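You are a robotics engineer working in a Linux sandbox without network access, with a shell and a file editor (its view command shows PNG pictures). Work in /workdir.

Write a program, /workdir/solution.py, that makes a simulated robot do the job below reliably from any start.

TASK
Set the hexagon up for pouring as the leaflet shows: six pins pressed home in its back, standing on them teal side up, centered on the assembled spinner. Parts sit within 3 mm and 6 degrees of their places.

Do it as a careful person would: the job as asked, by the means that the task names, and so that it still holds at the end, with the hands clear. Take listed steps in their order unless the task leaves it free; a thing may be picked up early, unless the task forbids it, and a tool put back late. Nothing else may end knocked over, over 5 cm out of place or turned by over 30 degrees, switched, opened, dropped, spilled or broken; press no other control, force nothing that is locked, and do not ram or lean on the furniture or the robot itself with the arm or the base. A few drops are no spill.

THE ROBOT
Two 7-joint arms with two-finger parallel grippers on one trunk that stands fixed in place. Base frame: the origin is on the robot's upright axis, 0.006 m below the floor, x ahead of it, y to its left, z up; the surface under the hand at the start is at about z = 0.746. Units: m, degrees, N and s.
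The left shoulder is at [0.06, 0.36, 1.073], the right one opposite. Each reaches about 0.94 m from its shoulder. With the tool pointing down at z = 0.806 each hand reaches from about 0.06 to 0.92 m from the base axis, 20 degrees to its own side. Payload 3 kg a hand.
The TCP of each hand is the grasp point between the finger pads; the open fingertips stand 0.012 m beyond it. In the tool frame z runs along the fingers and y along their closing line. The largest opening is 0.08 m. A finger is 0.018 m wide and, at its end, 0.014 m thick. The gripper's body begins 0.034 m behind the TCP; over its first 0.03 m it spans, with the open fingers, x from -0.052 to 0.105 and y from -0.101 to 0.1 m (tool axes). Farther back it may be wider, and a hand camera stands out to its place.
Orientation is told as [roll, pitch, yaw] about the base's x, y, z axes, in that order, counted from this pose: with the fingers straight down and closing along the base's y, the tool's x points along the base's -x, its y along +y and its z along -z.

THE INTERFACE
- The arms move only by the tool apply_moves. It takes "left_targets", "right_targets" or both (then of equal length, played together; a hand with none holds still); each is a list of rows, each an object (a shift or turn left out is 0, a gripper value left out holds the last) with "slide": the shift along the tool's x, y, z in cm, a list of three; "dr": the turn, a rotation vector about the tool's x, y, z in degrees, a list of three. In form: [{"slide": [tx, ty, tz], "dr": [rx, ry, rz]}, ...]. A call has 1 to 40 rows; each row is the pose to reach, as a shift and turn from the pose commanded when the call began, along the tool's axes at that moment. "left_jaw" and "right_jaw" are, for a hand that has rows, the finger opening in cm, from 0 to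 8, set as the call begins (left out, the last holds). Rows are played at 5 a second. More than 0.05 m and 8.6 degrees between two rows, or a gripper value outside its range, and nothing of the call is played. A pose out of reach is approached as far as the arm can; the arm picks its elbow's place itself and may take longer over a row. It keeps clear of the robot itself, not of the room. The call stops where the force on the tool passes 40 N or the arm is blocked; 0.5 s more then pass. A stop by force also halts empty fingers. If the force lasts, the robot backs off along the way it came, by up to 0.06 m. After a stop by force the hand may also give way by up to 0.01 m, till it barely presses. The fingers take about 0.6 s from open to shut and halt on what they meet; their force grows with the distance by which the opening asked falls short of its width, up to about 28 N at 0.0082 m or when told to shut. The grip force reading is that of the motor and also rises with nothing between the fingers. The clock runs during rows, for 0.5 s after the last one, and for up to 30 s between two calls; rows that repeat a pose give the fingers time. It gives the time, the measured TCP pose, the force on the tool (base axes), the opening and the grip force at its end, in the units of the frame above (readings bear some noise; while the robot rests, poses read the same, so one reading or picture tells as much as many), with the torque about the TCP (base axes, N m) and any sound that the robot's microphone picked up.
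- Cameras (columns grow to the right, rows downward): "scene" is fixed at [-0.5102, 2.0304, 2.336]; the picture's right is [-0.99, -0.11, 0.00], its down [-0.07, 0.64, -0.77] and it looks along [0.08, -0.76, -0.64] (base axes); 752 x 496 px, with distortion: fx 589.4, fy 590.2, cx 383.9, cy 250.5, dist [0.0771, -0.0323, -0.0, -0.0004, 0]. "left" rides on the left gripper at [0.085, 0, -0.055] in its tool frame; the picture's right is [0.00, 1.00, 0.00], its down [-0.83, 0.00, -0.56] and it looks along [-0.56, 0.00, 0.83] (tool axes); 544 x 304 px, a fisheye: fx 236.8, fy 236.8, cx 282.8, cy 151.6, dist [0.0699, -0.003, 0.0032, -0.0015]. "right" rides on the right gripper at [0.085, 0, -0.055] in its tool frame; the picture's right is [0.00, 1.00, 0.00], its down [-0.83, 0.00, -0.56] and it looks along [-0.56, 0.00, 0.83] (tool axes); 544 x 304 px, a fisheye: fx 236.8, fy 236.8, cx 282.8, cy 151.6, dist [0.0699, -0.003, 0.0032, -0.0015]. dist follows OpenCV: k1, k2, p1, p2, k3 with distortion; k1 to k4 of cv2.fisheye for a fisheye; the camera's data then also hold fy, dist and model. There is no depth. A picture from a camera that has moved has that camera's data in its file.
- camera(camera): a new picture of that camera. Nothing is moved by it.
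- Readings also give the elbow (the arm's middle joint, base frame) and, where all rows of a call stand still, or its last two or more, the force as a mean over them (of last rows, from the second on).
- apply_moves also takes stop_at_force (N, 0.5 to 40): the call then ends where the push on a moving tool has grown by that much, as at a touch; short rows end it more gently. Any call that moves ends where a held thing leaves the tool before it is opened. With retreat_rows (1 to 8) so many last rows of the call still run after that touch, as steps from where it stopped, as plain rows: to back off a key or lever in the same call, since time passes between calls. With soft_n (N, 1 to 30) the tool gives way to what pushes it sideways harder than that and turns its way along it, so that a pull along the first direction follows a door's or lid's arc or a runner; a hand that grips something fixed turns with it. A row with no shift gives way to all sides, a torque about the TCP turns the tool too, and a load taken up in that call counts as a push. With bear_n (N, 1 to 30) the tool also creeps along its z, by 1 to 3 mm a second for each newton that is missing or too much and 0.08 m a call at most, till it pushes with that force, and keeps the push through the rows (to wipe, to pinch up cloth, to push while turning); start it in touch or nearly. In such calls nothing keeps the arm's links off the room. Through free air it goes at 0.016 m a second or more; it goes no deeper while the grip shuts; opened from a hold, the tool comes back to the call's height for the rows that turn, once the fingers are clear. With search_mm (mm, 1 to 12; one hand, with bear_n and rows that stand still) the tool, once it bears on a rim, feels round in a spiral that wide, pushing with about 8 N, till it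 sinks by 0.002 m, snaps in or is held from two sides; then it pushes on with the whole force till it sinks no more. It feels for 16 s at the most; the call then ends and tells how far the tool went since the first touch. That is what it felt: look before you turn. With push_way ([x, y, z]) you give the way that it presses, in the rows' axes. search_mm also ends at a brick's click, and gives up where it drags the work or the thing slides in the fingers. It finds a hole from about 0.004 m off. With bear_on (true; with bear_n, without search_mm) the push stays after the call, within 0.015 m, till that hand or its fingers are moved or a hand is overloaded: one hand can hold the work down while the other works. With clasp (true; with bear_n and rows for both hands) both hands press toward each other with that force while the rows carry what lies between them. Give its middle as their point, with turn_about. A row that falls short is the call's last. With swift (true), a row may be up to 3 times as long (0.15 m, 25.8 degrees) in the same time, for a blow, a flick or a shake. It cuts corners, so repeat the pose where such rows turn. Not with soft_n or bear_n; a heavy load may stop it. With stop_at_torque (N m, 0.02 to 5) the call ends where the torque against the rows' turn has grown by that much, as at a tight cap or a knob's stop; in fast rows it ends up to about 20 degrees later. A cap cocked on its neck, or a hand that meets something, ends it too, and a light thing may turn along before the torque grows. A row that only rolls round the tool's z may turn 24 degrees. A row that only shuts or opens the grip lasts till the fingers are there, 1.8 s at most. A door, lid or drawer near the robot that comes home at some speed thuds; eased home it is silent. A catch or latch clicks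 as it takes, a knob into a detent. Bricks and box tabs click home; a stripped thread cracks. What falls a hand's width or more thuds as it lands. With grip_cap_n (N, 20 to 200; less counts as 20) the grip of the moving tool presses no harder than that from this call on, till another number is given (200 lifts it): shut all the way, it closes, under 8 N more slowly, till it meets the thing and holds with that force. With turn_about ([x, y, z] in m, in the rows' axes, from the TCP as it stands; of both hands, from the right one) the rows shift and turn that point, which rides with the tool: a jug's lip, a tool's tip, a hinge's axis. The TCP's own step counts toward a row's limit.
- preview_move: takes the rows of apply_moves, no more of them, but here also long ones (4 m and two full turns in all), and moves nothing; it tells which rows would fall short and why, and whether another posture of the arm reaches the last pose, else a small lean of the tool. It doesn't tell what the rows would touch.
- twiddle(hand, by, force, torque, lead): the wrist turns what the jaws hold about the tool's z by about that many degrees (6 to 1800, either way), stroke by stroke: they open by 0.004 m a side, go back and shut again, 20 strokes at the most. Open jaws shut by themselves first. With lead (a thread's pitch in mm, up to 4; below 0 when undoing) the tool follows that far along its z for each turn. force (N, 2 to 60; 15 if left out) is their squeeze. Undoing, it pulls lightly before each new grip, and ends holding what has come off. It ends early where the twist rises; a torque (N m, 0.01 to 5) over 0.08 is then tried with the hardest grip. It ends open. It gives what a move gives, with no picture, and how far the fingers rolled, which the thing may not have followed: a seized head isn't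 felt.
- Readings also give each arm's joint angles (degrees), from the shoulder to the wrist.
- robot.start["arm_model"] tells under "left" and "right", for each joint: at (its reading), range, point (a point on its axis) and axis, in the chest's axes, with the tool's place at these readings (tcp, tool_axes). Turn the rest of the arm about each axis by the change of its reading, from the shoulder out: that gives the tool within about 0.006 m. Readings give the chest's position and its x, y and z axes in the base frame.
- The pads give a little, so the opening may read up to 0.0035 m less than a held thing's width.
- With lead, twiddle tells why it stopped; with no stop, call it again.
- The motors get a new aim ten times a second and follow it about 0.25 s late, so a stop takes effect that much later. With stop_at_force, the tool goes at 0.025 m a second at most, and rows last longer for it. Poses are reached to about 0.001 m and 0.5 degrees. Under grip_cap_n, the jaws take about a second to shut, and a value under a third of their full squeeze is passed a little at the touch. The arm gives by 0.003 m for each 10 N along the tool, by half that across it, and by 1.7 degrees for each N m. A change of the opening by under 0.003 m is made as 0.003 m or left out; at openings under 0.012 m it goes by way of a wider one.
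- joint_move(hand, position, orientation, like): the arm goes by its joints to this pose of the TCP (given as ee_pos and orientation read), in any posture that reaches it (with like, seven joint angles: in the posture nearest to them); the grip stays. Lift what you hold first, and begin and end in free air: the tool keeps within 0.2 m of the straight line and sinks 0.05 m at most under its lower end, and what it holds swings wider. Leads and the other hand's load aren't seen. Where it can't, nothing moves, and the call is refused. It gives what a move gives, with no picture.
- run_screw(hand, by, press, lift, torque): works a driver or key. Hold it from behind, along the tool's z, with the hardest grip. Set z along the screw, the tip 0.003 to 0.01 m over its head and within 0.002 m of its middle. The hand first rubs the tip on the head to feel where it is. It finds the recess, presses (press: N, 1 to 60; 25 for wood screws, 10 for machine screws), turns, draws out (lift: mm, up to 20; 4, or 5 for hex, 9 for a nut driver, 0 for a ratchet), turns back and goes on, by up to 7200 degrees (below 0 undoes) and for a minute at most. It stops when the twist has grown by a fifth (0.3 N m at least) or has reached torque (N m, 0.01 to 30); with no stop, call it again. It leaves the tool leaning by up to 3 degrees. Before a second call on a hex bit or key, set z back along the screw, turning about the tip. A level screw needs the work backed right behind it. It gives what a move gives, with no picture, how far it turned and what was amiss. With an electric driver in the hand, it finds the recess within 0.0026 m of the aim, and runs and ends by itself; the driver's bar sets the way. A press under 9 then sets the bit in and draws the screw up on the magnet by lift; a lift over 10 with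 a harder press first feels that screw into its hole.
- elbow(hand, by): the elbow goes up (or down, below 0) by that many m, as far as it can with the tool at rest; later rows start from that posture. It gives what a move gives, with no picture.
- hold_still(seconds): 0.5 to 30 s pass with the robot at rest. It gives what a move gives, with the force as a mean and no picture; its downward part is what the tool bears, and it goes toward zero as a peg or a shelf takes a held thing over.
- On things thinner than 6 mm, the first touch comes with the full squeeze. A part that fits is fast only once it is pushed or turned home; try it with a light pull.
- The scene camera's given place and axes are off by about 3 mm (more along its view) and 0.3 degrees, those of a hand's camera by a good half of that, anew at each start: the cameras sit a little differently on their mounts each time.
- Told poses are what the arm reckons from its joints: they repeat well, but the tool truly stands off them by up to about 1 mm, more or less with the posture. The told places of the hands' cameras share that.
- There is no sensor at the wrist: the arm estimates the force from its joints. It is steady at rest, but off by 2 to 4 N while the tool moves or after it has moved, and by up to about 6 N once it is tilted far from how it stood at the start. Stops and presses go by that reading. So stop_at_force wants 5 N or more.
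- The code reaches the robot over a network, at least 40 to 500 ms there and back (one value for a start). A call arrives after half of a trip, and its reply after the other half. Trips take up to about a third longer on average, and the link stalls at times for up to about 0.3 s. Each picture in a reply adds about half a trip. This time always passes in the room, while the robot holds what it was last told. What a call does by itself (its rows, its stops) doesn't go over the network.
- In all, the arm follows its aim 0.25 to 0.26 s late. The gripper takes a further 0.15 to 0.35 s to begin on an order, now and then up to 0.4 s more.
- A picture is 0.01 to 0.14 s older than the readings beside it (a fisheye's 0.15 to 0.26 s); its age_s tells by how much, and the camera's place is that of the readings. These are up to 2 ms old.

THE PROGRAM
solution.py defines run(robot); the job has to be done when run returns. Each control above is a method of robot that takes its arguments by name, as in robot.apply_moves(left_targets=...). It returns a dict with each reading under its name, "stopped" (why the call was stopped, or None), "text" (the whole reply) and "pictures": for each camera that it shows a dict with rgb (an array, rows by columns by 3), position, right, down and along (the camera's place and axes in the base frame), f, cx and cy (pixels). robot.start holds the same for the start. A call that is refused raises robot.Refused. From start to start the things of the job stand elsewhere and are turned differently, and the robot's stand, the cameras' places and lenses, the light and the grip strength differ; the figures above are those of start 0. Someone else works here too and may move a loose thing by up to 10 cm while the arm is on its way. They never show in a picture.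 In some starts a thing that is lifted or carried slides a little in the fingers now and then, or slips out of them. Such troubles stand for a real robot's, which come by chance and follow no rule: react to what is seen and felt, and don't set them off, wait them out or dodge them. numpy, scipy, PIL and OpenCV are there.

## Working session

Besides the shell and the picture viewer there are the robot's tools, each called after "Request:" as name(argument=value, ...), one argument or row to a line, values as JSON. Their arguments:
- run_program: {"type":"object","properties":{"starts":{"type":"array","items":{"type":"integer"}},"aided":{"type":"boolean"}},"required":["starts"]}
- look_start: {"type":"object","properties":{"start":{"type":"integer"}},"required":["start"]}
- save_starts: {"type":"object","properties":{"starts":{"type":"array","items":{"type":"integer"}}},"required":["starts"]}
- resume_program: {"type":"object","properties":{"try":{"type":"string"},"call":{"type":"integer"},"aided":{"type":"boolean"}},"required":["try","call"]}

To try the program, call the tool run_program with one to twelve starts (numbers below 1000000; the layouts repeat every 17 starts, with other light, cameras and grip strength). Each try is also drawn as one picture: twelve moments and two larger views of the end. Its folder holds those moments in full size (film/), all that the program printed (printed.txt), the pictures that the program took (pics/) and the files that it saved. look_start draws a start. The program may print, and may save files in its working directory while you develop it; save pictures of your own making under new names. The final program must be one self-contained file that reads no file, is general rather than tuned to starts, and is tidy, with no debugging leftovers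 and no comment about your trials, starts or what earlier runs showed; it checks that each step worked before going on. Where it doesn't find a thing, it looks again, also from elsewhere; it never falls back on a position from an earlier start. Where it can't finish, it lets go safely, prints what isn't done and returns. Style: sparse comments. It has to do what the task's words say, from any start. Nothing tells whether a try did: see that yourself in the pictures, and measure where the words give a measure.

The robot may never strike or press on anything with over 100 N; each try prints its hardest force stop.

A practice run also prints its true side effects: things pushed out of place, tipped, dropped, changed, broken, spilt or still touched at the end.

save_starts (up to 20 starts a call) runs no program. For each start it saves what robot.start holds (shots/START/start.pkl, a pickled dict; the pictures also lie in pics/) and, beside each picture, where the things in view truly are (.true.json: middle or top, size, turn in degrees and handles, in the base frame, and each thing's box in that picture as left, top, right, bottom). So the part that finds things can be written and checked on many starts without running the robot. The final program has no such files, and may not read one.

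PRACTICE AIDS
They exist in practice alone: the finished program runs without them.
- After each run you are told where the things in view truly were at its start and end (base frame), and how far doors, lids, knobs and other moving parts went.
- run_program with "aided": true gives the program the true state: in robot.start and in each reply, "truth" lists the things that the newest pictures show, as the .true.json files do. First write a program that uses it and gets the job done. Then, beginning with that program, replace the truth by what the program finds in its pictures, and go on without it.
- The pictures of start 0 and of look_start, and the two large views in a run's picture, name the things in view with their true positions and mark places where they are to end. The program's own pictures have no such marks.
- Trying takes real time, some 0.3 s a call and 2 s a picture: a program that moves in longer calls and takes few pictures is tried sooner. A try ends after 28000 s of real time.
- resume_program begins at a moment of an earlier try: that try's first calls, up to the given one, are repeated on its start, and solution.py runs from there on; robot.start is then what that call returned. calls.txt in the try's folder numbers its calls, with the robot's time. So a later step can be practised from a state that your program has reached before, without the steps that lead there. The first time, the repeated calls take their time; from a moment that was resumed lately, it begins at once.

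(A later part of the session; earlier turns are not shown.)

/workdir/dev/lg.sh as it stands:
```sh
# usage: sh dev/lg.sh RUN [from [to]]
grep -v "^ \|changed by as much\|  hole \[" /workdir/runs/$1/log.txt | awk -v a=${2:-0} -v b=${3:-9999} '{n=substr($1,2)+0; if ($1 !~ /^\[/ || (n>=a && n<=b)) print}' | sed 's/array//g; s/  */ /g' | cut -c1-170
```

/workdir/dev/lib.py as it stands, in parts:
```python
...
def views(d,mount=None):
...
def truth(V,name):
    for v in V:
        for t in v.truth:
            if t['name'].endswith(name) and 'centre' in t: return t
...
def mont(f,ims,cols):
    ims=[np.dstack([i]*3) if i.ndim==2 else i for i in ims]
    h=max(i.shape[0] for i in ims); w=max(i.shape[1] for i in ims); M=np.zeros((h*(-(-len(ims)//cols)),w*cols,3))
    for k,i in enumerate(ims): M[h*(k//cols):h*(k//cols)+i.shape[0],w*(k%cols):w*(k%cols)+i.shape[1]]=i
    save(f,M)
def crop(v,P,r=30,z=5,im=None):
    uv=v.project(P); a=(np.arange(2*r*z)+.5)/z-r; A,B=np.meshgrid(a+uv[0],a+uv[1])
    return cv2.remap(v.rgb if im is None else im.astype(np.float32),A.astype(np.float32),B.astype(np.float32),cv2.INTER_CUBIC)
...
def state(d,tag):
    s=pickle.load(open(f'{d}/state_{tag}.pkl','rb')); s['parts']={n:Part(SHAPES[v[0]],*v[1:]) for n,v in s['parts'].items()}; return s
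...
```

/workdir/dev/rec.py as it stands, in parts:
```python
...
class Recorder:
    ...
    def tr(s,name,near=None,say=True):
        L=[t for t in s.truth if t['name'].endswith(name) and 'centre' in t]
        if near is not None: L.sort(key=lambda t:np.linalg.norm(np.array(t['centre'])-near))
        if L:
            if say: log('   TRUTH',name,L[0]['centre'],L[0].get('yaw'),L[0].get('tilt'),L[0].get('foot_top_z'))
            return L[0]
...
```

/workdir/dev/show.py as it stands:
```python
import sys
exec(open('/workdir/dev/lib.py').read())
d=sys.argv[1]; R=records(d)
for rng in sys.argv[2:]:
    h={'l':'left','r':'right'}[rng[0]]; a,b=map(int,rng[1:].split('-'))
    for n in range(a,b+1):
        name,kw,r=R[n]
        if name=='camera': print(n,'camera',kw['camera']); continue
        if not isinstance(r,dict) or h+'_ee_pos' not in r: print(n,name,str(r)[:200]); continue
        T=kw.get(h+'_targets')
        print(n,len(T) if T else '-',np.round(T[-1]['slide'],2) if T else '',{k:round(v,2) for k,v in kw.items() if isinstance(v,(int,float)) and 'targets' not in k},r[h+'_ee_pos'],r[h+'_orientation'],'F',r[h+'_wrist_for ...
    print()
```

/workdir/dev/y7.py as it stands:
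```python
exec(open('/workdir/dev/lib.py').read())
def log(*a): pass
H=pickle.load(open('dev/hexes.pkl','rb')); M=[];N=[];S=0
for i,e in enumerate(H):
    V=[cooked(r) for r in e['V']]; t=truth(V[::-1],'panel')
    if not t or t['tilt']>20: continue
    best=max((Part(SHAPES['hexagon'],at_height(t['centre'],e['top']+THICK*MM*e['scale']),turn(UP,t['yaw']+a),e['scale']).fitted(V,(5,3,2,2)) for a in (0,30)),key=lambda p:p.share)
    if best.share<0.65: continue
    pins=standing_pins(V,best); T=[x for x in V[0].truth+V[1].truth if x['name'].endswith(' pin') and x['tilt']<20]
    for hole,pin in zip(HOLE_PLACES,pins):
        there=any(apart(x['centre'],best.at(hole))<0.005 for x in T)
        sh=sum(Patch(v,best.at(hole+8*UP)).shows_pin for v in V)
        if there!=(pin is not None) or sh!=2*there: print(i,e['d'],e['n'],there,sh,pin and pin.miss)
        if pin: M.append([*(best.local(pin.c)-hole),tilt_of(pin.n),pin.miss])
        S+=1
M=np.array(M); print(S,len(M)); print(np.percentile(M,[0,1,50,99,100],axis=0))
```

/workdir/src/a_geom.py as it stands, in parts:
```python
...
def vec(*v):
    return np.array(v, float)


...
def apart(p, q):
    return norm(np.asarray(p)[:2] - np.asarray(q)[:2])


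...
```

```bash
cd /workdir && sh dev/lg.sh 047_start408 155 200; python3 dev/show.py runs/047_start408 r163-193 r430-442; python3 - <<'E'
exec(open('/workdir/dev/lib.py').read())
d='runs/047_start408'; s=state(d,'survey'); V=views(d,s['mount']); ims=[]
for v in V:
    if 155<v.n<215 or 365<v.n<450:
        P=truth([v],'panel')
        print(v.n,v.hand,P and (P['centre'],P['yaw']),[(t['centre'],t['tilt']) for t in v.truth if t['name'].endswith(' pin') and (t['tilt']>3 and t['tilt']<80)])
        T=[t for t in v.truth if t['name'].endswith(' pin') and (t['tilt']>3 and t['tilt']<80)]
        if T: 
            im=crop(v,vec(*T[0]['centre']),40 if v.n in(175,177) else 20,4 if v.n in(175,177) else 8); cv2.putText(im,str(v.n),(3,14),0,0.5,(255,255,0)); ims.append(im)
mont('m.png',ims,4)
E
```

```text
[163 382s] examined left [ 0.3846 -0.2723 0.7618] None
[168 397s] examined right [ 0.3832 -0.1969 0.7618] (([ 0.3761, -0.1999, 0.7723]), ([-0., -0., -1.]), np.float64(0.02))
[172 408s] gripped right 0.0112
[175 412s] hover [0.7 0.4 5.3] [-0. 0.16 0.99] 0.07 hex [1.6 0.8 0.2] 0.97
[177 414s] hover [-1. -0.1 1.8] [-0.11 0.1 0.99] 0.02 hex [ 1.9 0.8 -0.2] 0.97
[180 420s] short 6.4 [-0.6 -1.5 0. ]
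[189 433s] push 12.0 0.2 [-0.6 -1.5 31.1] 0
[198 453s] examined left [ 0.324 -0.1415 0.7516] (([ 0.3241, -0.1416, 0.7516]), ([0.9472, 0.3208, 0. ]), np.float64(0.02))
163 camera left
164 -  {} [0.3999, -0.56, 1.0496] [0.0, -0.1, 0.0] F [0.9, -1.3, -1.8] op 0.0241 0.1  
165 15 [-0.45 41.87 23.23] {'right_jaw': 5.0} [0.4041, -0.1408, 0.8173] [0.0, 12.4, 26.7] F [-0.2, -0.9, -0.6] op 0.0502 0.0  
166 camera right
167 6 [ 0. -8.  0.] {'right_jaw': 5.0} [0.44, -0.2125, 0.8173] [0.0, 12.4, 26.7] F [-1.5, -1.4, -1.1] op 0.0502 0.0  
168 camera right
169 10 [5.12 4.05 0.95] {'right_jaw': 2.2} [0.3758, -0.2005, 0.8194] [-0.1, 0.0, 72.0] F [0.3, -1.0, -0.7] op 0.0221 0.0  
170 4 [0. 0. 2.] {} [0.376, -0.2, 0.7991] [-0.1, 0.1, 72.0] F [-0.7, -0.6, -0.1] op 0.0221 0.1  
171 7 [0. 0. 2.] {'stop_at_force': 8} [0.3757, -0.2, 0.7794] [-0.1, 0.1, 72.0] F [-0.8, -0.7, 1.1] op 0.0221 0.0  
172 5 [0. 0. 0.] {'right_jaw': 0.0} [0.3757, -0.2001, 0.7796] [-0.1, 0.1, 72.0] F [-0.4, -1.1, 1.8] op 0.0112 43.0  
173 5 [ 0.  0. -3.] {} [0.3757, -0.2002, 0.809] [-0.1, 0.1, 72.0] F [-1.7, -0.8, -1.9] op 0.0112 42.9  
174 6 [-5.43 -8.95 -0.36] {} [0.478, -0.1761, 0.8129] [0.2, 0.2, 68.7] F [-1.0, -2.7, -1.5] op 0.0112 42.6  
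175 camera right
176 5 [-0.07  0.15 -0.52] {} [0.4766, -0.1752, 0.818] [-9.2, 0.3, 69.0] F [0.2, -2.3, -1.9] op 0.0112 43.3  
177 camera right
178 5 [-0.16  0.13  1.72] {} [0.4781, -0.1742, 0.8009] [-9.2, 0.3, 69.0] F [-0.2, -2.7, 0.8] op 0.0112 43.2  
179 2 [-0.03 -0.05  0.06] {} [0.4791, -0.1741, 0.8007] [-9.3, 0.8, 68.4] F [-0.7, -2.1, 0.3] op 0.0112 42.5  
180 4 [-0.01  0.13  0.79] {'stop_at_force': 8} [0.4794, -0.174, 0.7987] [-9.3, 0.7, 68.4] F [-0.6, -1.5, 0.0] op 0.0112 43.0 stopped in row 3 (right hand): the force on the tool changed by as much as was asked; the  
181 7 [0.02 0.21 0.91] {} [0.4804, -0.1731, 0.7985] [-9.5, 0.2, 68.5] F [-1.4, -2.3, 21.5] op 0.0112 42.9  
182 2 [-0.    0.02  0.15] {} [0.4807, -0.1724, 0.7984] [-9.7, 0.1, 68.5] F [-1.0, -2.2, 25.9] op 0.0112 42.1  
183 2 [-0.    0.02  0.15] {} [0.4795, -0.1753, 0.7961] [-9.5, 0.3, 68.4] F [-3.3, -6.7, 24.9] op 0.0112 42.8  
184 2 [-0.    0.02  0.15] {} [0.4797, -0.1745, 0.7918] [-9.5, 0.1, 68.4] F [-2.4, -3.4, 18.3] op 0.0112 43.3  
185 2 [-0.    0.02  0.15] {} [0.4805, -0.1733, 0.7915] [-9.6, -0.1, 68.4] F [-0.8, -1.9, 19.9] op 0.0112 42.2  
186 2 [-0.    0.02  0.15] {} [0.4807, -0.173, 0.7911] [-9.6, -0.3, 68.5] F [-1.0, -1.6, 24.0] op 0.0112 42.6  
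187 2 [-0.    0.02  0.15] {} [0.4812, -0.1732, 0.7904] [-9.7, -0.3, 68.4] F [-0.4, -3.1, 24.3] op 0.0112 42.8  
188 2 [-0.    0.02  0.15] {} [0.4816, -0.1725, 0.7897] [-9.6, -0.4, 68.5] F [-1.7, -1.8, 26.7] op 0.0112 42.8  
189 2 [-0.    0.02  0.15] {} [0.4816, -0.1722, 0.7896] [-9.8, -0.5, 68.5] F [-0.6, -1.5, 31.1] op 0.0112 43.0  
190 5 [-0.26 -0.39 -1.18] {} [0.4819, -0.1725, 0.7901] [-9.1, 0.5, 68.5] F [-1.2, -0.4, 4.4] op 0.0112 43.1  
191 2 [ 0.02 -0.05 -0.04] {} [0.482, -0.1727, 0.7902] [-9.1, 0.6, 68.5] F [-1.7, -1.6, 3.7] op 0.0112 42.8  
192 4 [0. 0. 0.] {'right_jaw': 2.4} [0.4821, -0.1731, 0.7899] [-9.1, 0.5, 68.5] F [-0.9, -0.5, 0.2] op 0.0243 0.0  
193 4 [ 0.03 -0.47 -2.96] {} [0.482, -0.1735, 0.8194] [-9.1, 0.6, 68.5] F [0.3, -1.8, -2.1] op 0.0243 0.1  

430 4 [0.  0.  1.3] {} [0.4832, -0.1737, 0.8045] [0.2, 0.2, 68.5] F [-1.1, -2.1, -0.4] op 0.0 22.6  
431 2 [-0.01  0.02  0.02] {} [0.4829, -0.1736, 0.8035] [-0.3, 0.1, 69.0] F [-0.4, -1.4, -0.7] op 0.0 22.8  
432 5 [0.  0.  1.1] {'stop_at_force': 8} [0.4839, -0.1733, 0.796] [-0.4, -0.2, 68.9] F [-0.8, -2.5, -0.2] op 0.0 22.1 stopped in row 5 (right hand): the force on the tool changed by as much as was asked; the  
433 4 [0.05 0.07 0.27] {} [0.4838, -0.1732, 0.7954] [-0.5, -0.3, 68.9] F [-0.8, -2.2, 5.1] op 0.0 22.7  
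434 2 [0.   0.   0.15] {} [0.4844, -0.1732, 0.7951] [-0.6, -0.4, 68.9] F [-1.7, -2.6, 8.0] op 0.0 21.8  
435 2 [0.   0.   0.15] {} [0.4844, -0.1731, 0.795] [-0.6, -0.5, 68.9] F [-1.7, -2.8, 10.2] op 0.0 22.4  
436 2 [0.   0.   0.15] {} [0.4852, -0.1729, 0.7948] [-0.8, -0.6, 68.8] F [-1.8, -3.4, 14.6] op 0.0 23.3  
437 2 [0.   0.   0.15] {} [0.4852, -0.1728, 0.7945] [-0.9, -0.6, 68.8] F [-2.2, -3.5, 17.0] op 0.0 22.4  
438 2 [0.   0.   0.15] {} [0.486, -0.1724, 0.7943] [-1.0, -0.8, 68.8] F [-1.3, -2.9, 19.1] op 0.0 22.4  
439 2 [0.   0.   0.15] {} [0.4864, -0.1728, 0.7937] [-1.0, -0.7, 68.8] F [-2.5, -3.8, 23.8] op 0.0 22.5  
440 2 [0.   0.   0.15] {} [0.4869, -0.1725, 0.7935] [-1.2, -0.8, 68.8] F [-2.1, -3.1, 25.6] op 0.0 22.4  
441 2 [0.   0.   0.15] {} [0.4872, -0.172, 0.7941] [-1.4, -1.0, 68.8] F [-1.1, -3.7, 29.6] op 0.0 22.2  
442 5 [-0.01 -0.03 -3.6 ] {} [0.4831, -0.174, 0.8168] [0.1, -0.1, 68.9] F [-1.4, -1.9, -4.4] op 0.0 22.3  

161 left ([0.551, -0.218, 0.762], -151.0) []
163 left ([0.551, -0.218, 0.762], -151.0) []
166 right ([0.551, -0.218, 0.762], -151.0) []
168 right ([0.551, -0.218, 0.762], -151.0) []
175 right ([0.551, -0.218, 0.762], -151.0) [([0.477, -0.176, 0.797], 10)]
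177 right ([0.551, -0.218, 0.762], -151.0) [([0.478, -0.176, 0.802], 11)]
196 left ([0.551, -0.217, 0.762], -151.0) []
198 left ([0.551, -0.217, 0.762], -151.0) []
211 left ([0.552, -0.217, 0.762], -151.0) []
213 left ([0.552, -0.217, 0.762], -151.0) []
370 right ([0.555, -0.216, 0.762], -150.0) []
372 right ([0.555, -0.216, 0.762], -150.0) []
444 right ([0.562, -0.215, 0.762], -150.0) []
446 right ([0.562, -0.215, 0.762], -150.0) []
```

View /workdir/m.png

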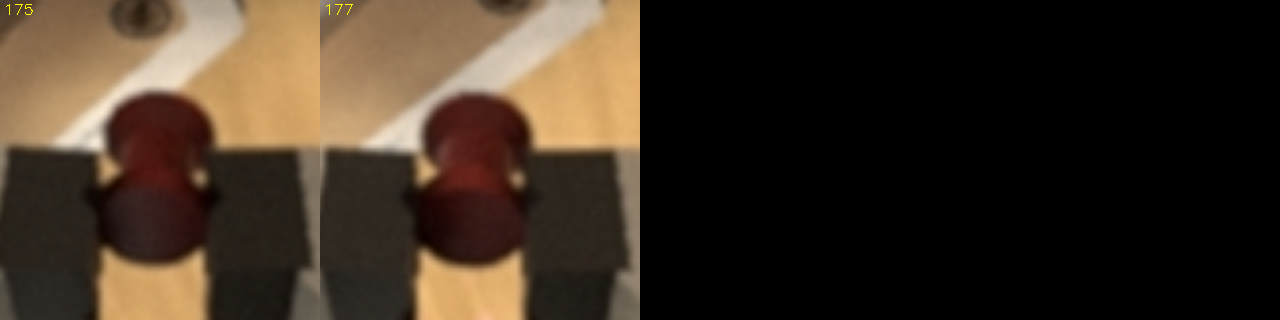

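```bash
cd /workdir && python3 - <<'E'
exec(open('/workdir/dev/lib.py').read())
d='runs/047_start408'; s=state(d,'survey'); V=views(d,s['mount']); ims=[]
for v in V:
    if 165<v.n<530:
        T=[t for t in v.truth if t['name'].endswith(' pin') and apart(t['centre'],(0.483,-0.173))<0.015]
        if T:
            print(v.n,v.hand,T[0]['centre'],T[0]['tilt'],T[0]['yaw'],T[0]['foot_top_z'])
            if v.n in (237,300,356,370,372,444,446,515,517,519): 
                im=crop(v,vec(*T[0]['centre']),25,6); cv2.putText(im,str(v.n),(3,14),0,0.5,(255,255,0)); ims.append(im)
        if v.n in(446,):
            for t in v.truth: print('   ',t)
mont('m.png',ims,4)
E
```

```text
175 right [0.477, -0.176, 0.797] 10 80.0 [0.783, 0.81]
177 right [0.478, -0.176, 0.802] 11 82.0 [0.788, 0.815]
196 left [0.483, -0.173, 0.777] 92 156.0 [0.768, 0.787]
198 left [0.483, -0.173, 0.777] 92 156.0 [0.768, 0.787]
211 left [0.483, -0.173, 0.777] 92 156.0 [0.768, 0.787]
213 left [0.483, -0.173, 0.777] 92 156.0 [0.768, 0.787]
224 right [0.483, -0.173, 0.777] 92 156.0 [0.768, 0.787]
226 right [0.483, -0.173, 0.777] 92 156.0 [0.768, 0.787]
237 right [0.483, -0.173, 0.777] 92 156.0 [0.768, 0.787]
253 left [0.484, -0.173, 0.777] 92 156.0 [0.768, 0.787]
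255 left [0.484, -0.173, 0.777] 92 156.0 [0.768, 0.787]
258 right [0.484, -0.173, 0.777] 92 156.0 [0.768, 0.787]
260 right [0.484, -0.173, 0.777] 92 156.0 [0.768, 0.787]
274 left [0.484, -0.173, 0.777] 92 156.0 [0.768, 0.787]
276 left [0.484, -0.173, 0.777] 92 156.0 [0.768, 0.787]
287 right [0.484, -0.173, 0.777] 92 156.0 [0.768, 0.787]
289 right [0.484, -0.173, 0.777] 92 156.0 [0.768, 0.787]
300 right [0.484, -0.173, 0.777] 92 156.0 [0.768, 0.787]
315 left [0.484, -0.173, 0.777] 92 156.0 [0.768, 0.787]
317 left [0.484, -0.173, 0.777] 92 156.0 [0.768, 0.787]
330 left [0.484, -0.173, 0.777] 92 156.0 [0.768, 0.787]
332 left [0.484, -0.173, 0.777] 92 156.0 [0.768, 0.787]
343 right [0.484, -0.173, 0.777] 92 156.0 [0.768, 0.787]
345 right [0.484, -0.173, 0.777] 92 156.0 [0.768, 0.787]
356 right [0.484, -0.173, 0.777] 92 156.0 [0.768, 0.787]
370 right [0.485, -0.173, 0.777] 92 157.0 [0.768, 0.787]
372 right [0.485, -0.173, 0.777] 92 157.0 [0.768, 0.787]
444 right [0.494, -0.171, 0.777] 92 156.0 [0.767, 0.787]
446 right [0.494, -0.171, 0.777] 92 156.0 [0.767, 0.787]
    {'name': 'spinner foot', 'centre': [0.564, 0.016, 0.774], 'size': [0.135, 0.135, 0.041], 'yaw': -97.0, 'tilt': 0, 'foot_top_z': [0.754, 0.795]}
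    {'name': 'small turntable disc', 'centre': [0.418, 0.054, 0.775], 'size': [0.116, 0.116, 0.042], 'yaw': 82.0, 'tilt': 0, 'foot_top_z': [0.754, 0.796]}
    {'name': 'round drip platter', 'centre': [0.6, 0.313, 0.775], 'size': [0.222, 0.222, 0.012], 'yaw': -97.0, 'tilt': 0, 'foot_top_z': [0.77, 0.781]}
    {'name': 'small hexagon panel', 'centre': [0.562, -0.215, 0.762], 'size': [0.196, 0.17, 0.016], 'yaw': -150.0, 'tilt': 0, 'foot_top_z': [0.754, 0.771]}
    {'name': 'jumbo pin', 'centre': [0.634, -0.257, 0.774], 'size': [0.014, 0.014, 0.024], 'yaw': 22.0, 'tilt': 0, 'foot_top_z': [0.762, 0.786]}
    {'name': 'jumbo pin', 'centre': [0.49, -0.257, 0.774], 'size': [0.014, 0.014, 0.024], 'yaw': 97.0, 'tilt': 0, 'foot_top_z': [0.762, 0.786]}
    {'name': 'jumbo pin', 'centre': [0.494, -0.171, 0.777], 'size': [0.014, 0.014, 0.024], 'yaw': 156.0, 'tilt': 92, 'foot_top_z': [0.767, 0.787]}
    {'name': 'jumbo pin', 'centre': [0.634, -0.174, 0.774], 'size': [0.014, 0.014, 0.024], 'yaw': -17.0, 'tilt': 0, 'foot_top_z': [0.762, 0.786]}
    {'name': 'jumbo pin', 'centre': [0.562, -0.298, 0.774], 'size': [0.014, 0.014, 0.024], 'yaw': 70.0, 'tilt': 0, 'foot_top_z': [0.762, 0.786]}
    {'name': 'jumbo pin', 'centre': [0.562, -0.132, 0.774], 'size': [0.014, 0.014, 0.024], 'yaw': 44.0, 'tilt': 0, 'foot_top_z': [0.762, 0.786]}
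    {'name': 'spinner kit board', 'centre': [0.526, 0.021, 0.761], 'size': [0.85, 0.328, 0.029], 'yaw': -97.0, 'tilt': 0, 'foot_top_z': [0.746, 0.775]}
    {'name': 'spinner leaflet', 'centre': [0.91, -0.017, 0.879], 'size': [0.42, 0.193, 0.265], 'yaw': -117.0, 'tilt': 0, 'foot_top_z': [0.746, 1.012]}
450 left [0.494, -0.171, 0.777] 92 156.0 [0.767, 0.787]
452 left [0.494, -0.171, 0.777] 92 156.0 [0.767, 0.787]
454 left [0.494, -0.171, 0.777] 92 156.0 [0.767, 0.787]
456 left [0.494, -0.171, 0.777] 92 156.0 [0.767, 0.787]
458 left [0.494, -0.171, 0.777] 92 156.0 [0.767, 0.787]
464 left [0.494, -0.171, 0.777] 92 156.0 [0.767, 0.787]
468 left [0.494, -0.171, 0.777] 92 156.0 [0.767, 0.787]
472 left [0.494, -0.171, 0.777] 92 156.0 [0.767, 0.787]
478 left [0.494, -0.171, 0.777] 92 156.0 [0.767, 0.787]
480 left [0.494, -0.171, 0.777] 92 156.0 [0.767, 0.787]
482 left [0.494, -0.171, 0.777] 92 156.0 [0.767, 0.787]
484 left [0.494, -0.171, 0.777] 92 156.0 [0.767, 0.787]
486 left [0.494, -0.171, 0.777] 92 156.0 [0.767, 0.787]
488 left [0.494, -0.171, 0.777] 92 156.0 [0.767, 0.787]
490 left [0.494, -0.171, 0.777] 92 156.0 [0.767, 0.787]
496 left [0.494, -0.171, 0.777] 92 156.0 [0.767, 0.787]
500 left [0.494, -0.171, 0.777] 92 156.0 [0.767, 0.787]
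504 left [0.494, -0.171, 0.777] 92 156.0 [0.767, 0.787]
510 left [0.494, -0.171, 0.777] 92 156.0 [0.767, 0.787]
512 left [0.494, -0.171, 0.777] 92 156.0 [0.767, 0.787]
515 right [0.494, -0.171, 0.777] 92 156.0 [0.767, 0.787]
517 right [0.494, -0.171, 0.777] 92 156.0 [0.767, 0.787]
519 right [0.494, -0.171, 0.777] 92 156.0 [0.767, 0.787]
```

View /workdir/m.png

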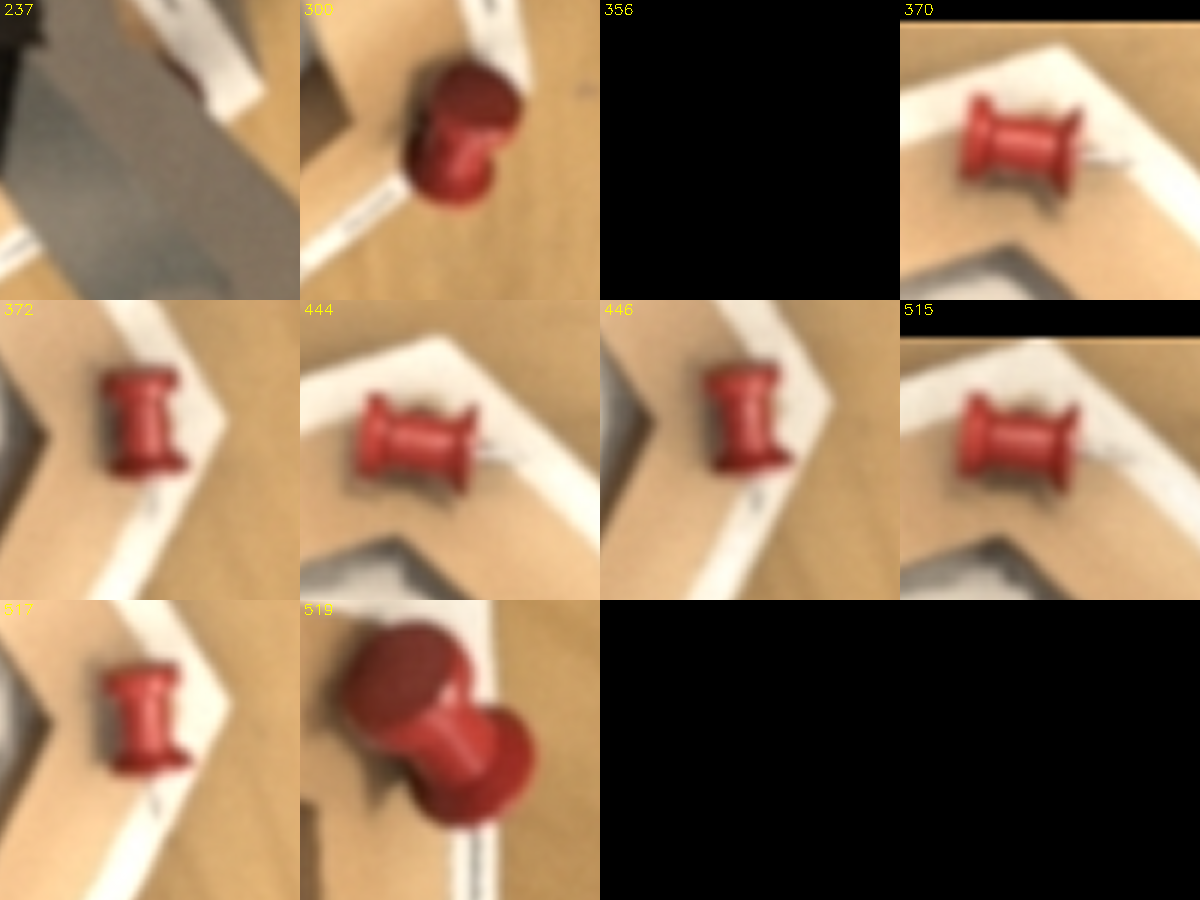

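```bash
cd /workdir && cat > dev/y9.py <<'E'
import re,glob,sys,numpy as np
n=0
for d in sorted(sum((glob.glob(g) for g in sys.argv[1:]),[])):
    H=[];S=None
    for l in open(d+'/log.txt'):
        m=re.match(r'\[(\d+) \d+s\] hover \[([^\]]*)\] \[([^\]]*)\] (\S+)',l)
        if m: H.append((m[2].split(),m[3].split(),m[4]))
        m=re.match(r'\[(\d+) \d+s\] short (\S+)',l)
        if m: S=float(m[2])
        m=re.match(r'\[(\d+) \d+s\] +push (\S+) (\S+) \[.*\] (\d)',l)
        if (m and H) or (S and S>=7):
            n+=1
            if len(H)>1 or S>4.6 or m[4]=='0': print(d[5:],l.split()[0],' | '.join(','.join(a)+' n '+','.join(b[:2])+' m '+c for a,b,c in H),'short',S,m and (m[2],m[3],m[4]))
            H=[];S=None
        if 'TROUBLE' in l: H=[]
print(n)
E
python3 dev/y9.py 'runs/03[19]_*' 'runs/04[367]_*'; sed -i 's/if there!=(pin is not None) or sh!=2\*there:/if there!=(pin is not None) or sh!=2*there or (pin and (pin.miss>0.07 or tilt_of(pin.n)>6)):/; s/there,sh,pin and pin.miss)/there,sh,pin and (round(pin.miss,2),round(tilt_of(pin.n))),[v.project(best.at(hole+8*UP)).round() for v in V])/' dev/y7.py; python3 dev/y7.py
```

```text
031_start45 [207 -0.5,0.7,3.7 n -0.01,-0.07 m 0.03 | -2.,0.1,1.7 n -0.01,0.01 m 0.03 | -1.7,0.4,1.3 n -0.02,-0.03 m 0.03 short 0.2 ('13.5', '-2.5', '0')
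031_start48 [87 -2.1,-0.3,1.5 n 0.01,-0.08 m 0.02 | -0.5,0.6,0.5 n 0.02,-0.05 m 0.02 short 2.5 ('10.5', '-1.2', '1')
031_start48 [329 -0.8,0.4,2.6 n -0.02,-0.07 m 0.01 | -1.1,0.4,0.5 n -0.01,-0.07 m 0.01 short 3.0 ('6.0', '0.8', '1')
031_start50 [114 -0.3,0.4,1.3 n -0.02,-0.05 m 0.0 short 10.5 None
031_start50 [131 1.4,-1.1,3.6 n 0.03,-0.11 m 0.01 | -0.8,-1.5,0.4 n 0.06,-0.09 m 0.01 short 6.5 ('6.0', '7.8', '0')
031_start50 [147 -0.9,-1.4,-1.4 n 0.04,-0.12 m 0.01 short 4.0 ('7.5', '6.5', '0')
031_start50 [246 -1.6,0.,3.1 n -0.06,-0.04 m 0.06 | -0.8,0.6,-1.4 n -0.04,-0.02 m 0.01 short 0.7 ('9.0', '-3.6', '1')
031_start54 [105 -0.4,-0.3,-0.3 n -0.03,0.03 m 0.02 | -1.9,-0.,1. n 0.04,-0.03 m 0.02 short 3.0 ('6.0', '-0.3', '1')
039_start44 [293 -1.5,-0.4,2.1 n -0.08,0.08 m 0.07 | 0.3,0.3,-1.2 n -0.1,0.05 m 0.01 short 1.3 ('13.5', '-2.9', '0')
039_start52 [87 -0.2,-0.6,-1.1 n -0.03,0.02 m 0.02 short 2.6 ('13.5', '-1.1', '0')
039_start52 [205 -0.7,0.,0.3 n 0.02,-0.02 m 0.01 short 2.4 ('13.5', '-1.4', '0')
039_start53 [279 -1.3,0.4,3.2 n 0.02,-0.11 m 0.21 | -0.7,-0.,0.1 n 0.04,-0.09 m 0.18 short 2.0 ('6.0', '-0.8', '1')
043_start132 [231 -1.3,-0.,2.7 n -0.03,-0.01 m 0.14 | -1.4,-0.2,-0.3 n -0.03,-0.02 m 0.02 short 4.4 ('4.5', '2.2', '1')
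043_start205 [149 0.,0.1,-1.2 n 0.03,0.01 m 0.01 short 2.0 ('13.5', '-2.6', '0')
043_start333 [331 -0.1,0.1,0. n -0.02,0.01 m 0.22 short 3.1 ('13.5', '-3.1', '0')
046_start61 [285 -1.8,-0.,2.8 n 0.07,0.01 m 0.15 | -1.7,0.,1.7 n 0.07,0.04 m 0.26 short 1.5 ('10.5', '-1.8', '1')
046_start68 [238 -1.9,-0.7,2.9 n -0.,0.15 m 0.08 | -0.4,0.1,-0.6 n -0.03,0.09 m 0.03 short 1.5 ('6.0', '-1.4', '1')
046_start71 [154 -0.4,0.7,0.4 n -0.04,-0.03 m 0.01 short 2.5 ('13.5', '-0.8', '0')
046_start71 [283 -1.6,0.2,2.4 n -0.01,-0.05 m 0.16 | -1.1,0.3,0.3 n -0.03,-0.11 m 0.06 short 2.1 ('9.0', '-1.0', '1')
046_start72 [162 -0.7,0.4,0.3 n -0.06,-0.02 m 0.02 short 4.8 ('6.0', '0.9', '1')
046_start73 [319 -0.7,-0.5,2.4 n 0.,0.03 m 0.02 | -0.4,-0.1,0.5 n -0.,-0.07 m 0.01 short 2.9 ('9.0', '0.1', '1')
046_start77 [112 -0.,0.4,-0. n -0.04,0.02 m 0.01 short 3.2 ('10.5', '2.0', '0')
047_start408 [189 0.7,0.4,5.3 n -0.,0.16 m 0.07 | -1.,-0.1,1.8 n -0.11,0.1 m 0.02 short 6.4 ('12.0', '0.2', '0')
047_start409 [110 -0.7,0.1,-1.1 n -0.05,-0.01 m 0.01 short 4.9 ('6.0', '7.6', '0')
344
17 runs/031_start45 315 False 2 (np.float64(0.02), 2) [array([200.,  73.]), array([297.,  19.])]
18 runs/031_start45 385 False 2 (np.float64(0.01), 1) [array([204.,  77.]), array([295.,  24.])]
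19 runs/031_start45 454 True 2 (np.float64(0.09), 2) [array([280.,  15.]), array([371.,  81.])]
19 runs/031_start45 454 False 2 (np.float64(0.01), 2) [array([198.,  70.]), array([299.,  17.])]
27 runs/031_start48 408 True 2 (np.float64(0.27), 2) [array([276.,  19.]), array([367.,  80.])]
37 runs/031_start50 495 True 2 (np.float64(0.3), 7) [array([345.,  73.]), array([215., 137.])]
47 runs/031_start55 482 True 2 (np.float64(0.11), 3) [array([265.,  17.]), array([365.,  70.])]
53 runs/031_start59 270 True 2 (np.float64(0.18), 6) [array([278.,  13.]), array([373.,  78.])]
90 runs/039_start57 397 True 2 (np.float64(0.23), 5) [array([275.,  14.]), array([369.,  75.])]
95 runs/039_start58 467 True 2 (np.float64(0.13), 6) [array([296.,   7.]), array([378.,  89.])]
106 runs/039_start63 432 True 2 (np.float64(0.19), 3) [array([281.,  13.]), array([374.,  79.])]
114 runs/043_start132 618 True 2 (np.float64(0.26), 3) [array([260.,  19.]), array([363.,  67.])]
118 runs/043_start201 429 True 2 (np.float64(0.09), 2) [array([276.,  17.]), array([366.,  78.])]
123 runs/043_start205 474 True 2 (np.float64(0.27), 3) [array([270.,  20.]), array([365.,  73.])]
127 runs/043_start208 474 True 2 (np.float64(0.08), 3) [array([272.,  17.]), array([368.,  73.])]
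132 runs/043_start210 383 True 2 (np.float64(0.24), 12) [array([366.,  70.]), array([348., 168.])]
137 runs/043_start313 459 True 2 (np.float64(0.14), 3) [array([296.,  11.]), array([375.,  91.])]
173 runs/046_start132 410 True 2 (np.float64(0.26), 4) [array([258.,  19.]), array([362.,  65.])]
177 runs/046_start149 412 True 2 (np.float64(0.28), 3) [array([263.,  12.]), array([368.,  67.])]
180 runs/046_start61 308 True 2 (np.float64(0.24), 4) [array([338.,  37.]), array([364., 132.])]
181 runs/046_start61 329 True 2 (np.float64(0.11), 4) [array([338.,  35.]), array([365., 132.])]
183 runs/046_start61 485 True 2 (np.float64(0.1), 4) [array([241.,  29.]), array([348.,  47.])]
226 runs/046_start76 495 True 2 (np.float64(0.22), 6) [array([275.,  16.]), array([367.,  77.])]
227 runs/046_start76 565 True 2 (np.float64(0.22), 6) [array([275.,  16.]), array([368.,  77.])]
236 runs/046_start82 444 True 2 (np.float64(0.26), 5) [array([276.,  13.]), array([370.,  74.])]
1422 764
[[-2.762 -2.426  3.941  0.013  0.011]
 [-0.714 -0.942  4.714  0.177  0.012]
 [ 0.108  0.026  7.887  1.102  0.02 ]
 [ 1.835  0.981  9.698  5.586  0.242]
 [ 2.174  1.371 10.738 11.844  0.301]]
```

```bash
cd /workdir && for d in runs/02[68]_* runs/03[19]_* runs/04[367]_*; do s=$(grep "\] pressed" $d/log.txt | awk '{printf "%s ", $NF}'); [ -n "$s" ] && echo $d $s; done; for s in 66 400 404 405 407 409; do echo == $s; sh dev/lg.sh 047_start$s | grep -B2 -A1 "TROUBLE\|stopped\|text"; done
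```

```text
runs/026_start37 False False False False False True
runs/028_start40 True
runs/031_start45 False False False False False False
runs/039_start44 False False True
runs/039_start52 True False False False False True
runs/043_start205 True
runs/043_start333 False True
runs/046_start71 False True
runs/046_start77 True
runs/047_start408 False False False False False False
== 66
[161 358s] handover [-0.7 0.7 2.4] [0. 0.02 1. ] 0.07
[165 365s] gripped right 0.0119
[169 372s] stopped: stopped in row 6 (right hand): the held thing left the tool; the commanded pose is now the measured one
[172 379s] TROUBLE the pin is not in the right hand
[177 391s] CHECKPOINT trouble177
== 400
[44 99s] shift [ 0.7168 -0.2346 0.7684] [ 0.7128 -0.2351 0.7685] 15 5 6 [0, 1, 2, 3, 4, 5]
[46 102s] last look hexagon [-0.4 -0.3 0.4] 0.47
[46 102s] TROUBLE the hexagon has moved
[51 112s] CHECKPOINT trouble51
== 404
[390 847s] gripped left 0.0025
[392 852s] in hand [ 3. 14.8 -0.4] 4.4 0.21 0.0032
[392 852s] TROUBLE the part is no longer held properly
[401 872s] CHECKPOINT trouble401
--
[439 953s] last look hexagon [0.3 1.1 0.6] 0.99
[443 962s] gripped right 0.0122
[445 966s] stopped: stopped in row 5 (right hand): the held thing left the tool; the commanded pose is now the measured one
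[445 966s] text: heard: thud
[445 966s] TROUBLE the right hand was stopped: stopped in row 5 (right hand): the held thing left the tool; the commanded pose is now the measured one
[448 974s] CHECKPOINT trouble448
== 405
[273 519s] short 2.0 [1.1 1.8 6. ]
[278 525s] push 6.0 -0.7 [-0.7 2. 15. ] 1
[281 528s] stopped: stopped in row 4 (right hand): the force on the tool passed its limit at 40 N (the readings are from after the stop); the commanded pose is now the me
[286 535s] examined right [ 0.5567 -0.1116 0.7611] (([ 0.5556, -0.1123, 0.7611]), ([-0., -0., -1.]), np.float64(0.01))
== 407
[322 617s] refind foot [2.6 0.9 0.6] 0.0 0.97
[324 620s] last look disc [ 0.3 -0.4 0.5] 1.0
[327 625s] stopped: stopped in row 6 (left hand): the force on the tool passed its limit at 40 N (the readings are from after the stop); the commanded pose is now the mea
[328 627s] gripped left 0.0261
== 409
[137 266s] examined left [ 0.5418 -0.0617 0.7459] (([ 0.5365, -0.0614, 0.7437]), ([ 0.1618, -0.9868, 0. ]), np.float64(0.02))
[141 275s] gripped left 0.0122
[143 280s] stopped: stopped in row 18 (left hand): the held thing left the tool; the commanded pose is now the measured one
[143 280s] TROUBLE the left hand was stopped: stopped in row 18 (left hand): the held thing left the tool; the commanded pose is now the measured one
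[148 293s] CHECKPOINT trouble148
```

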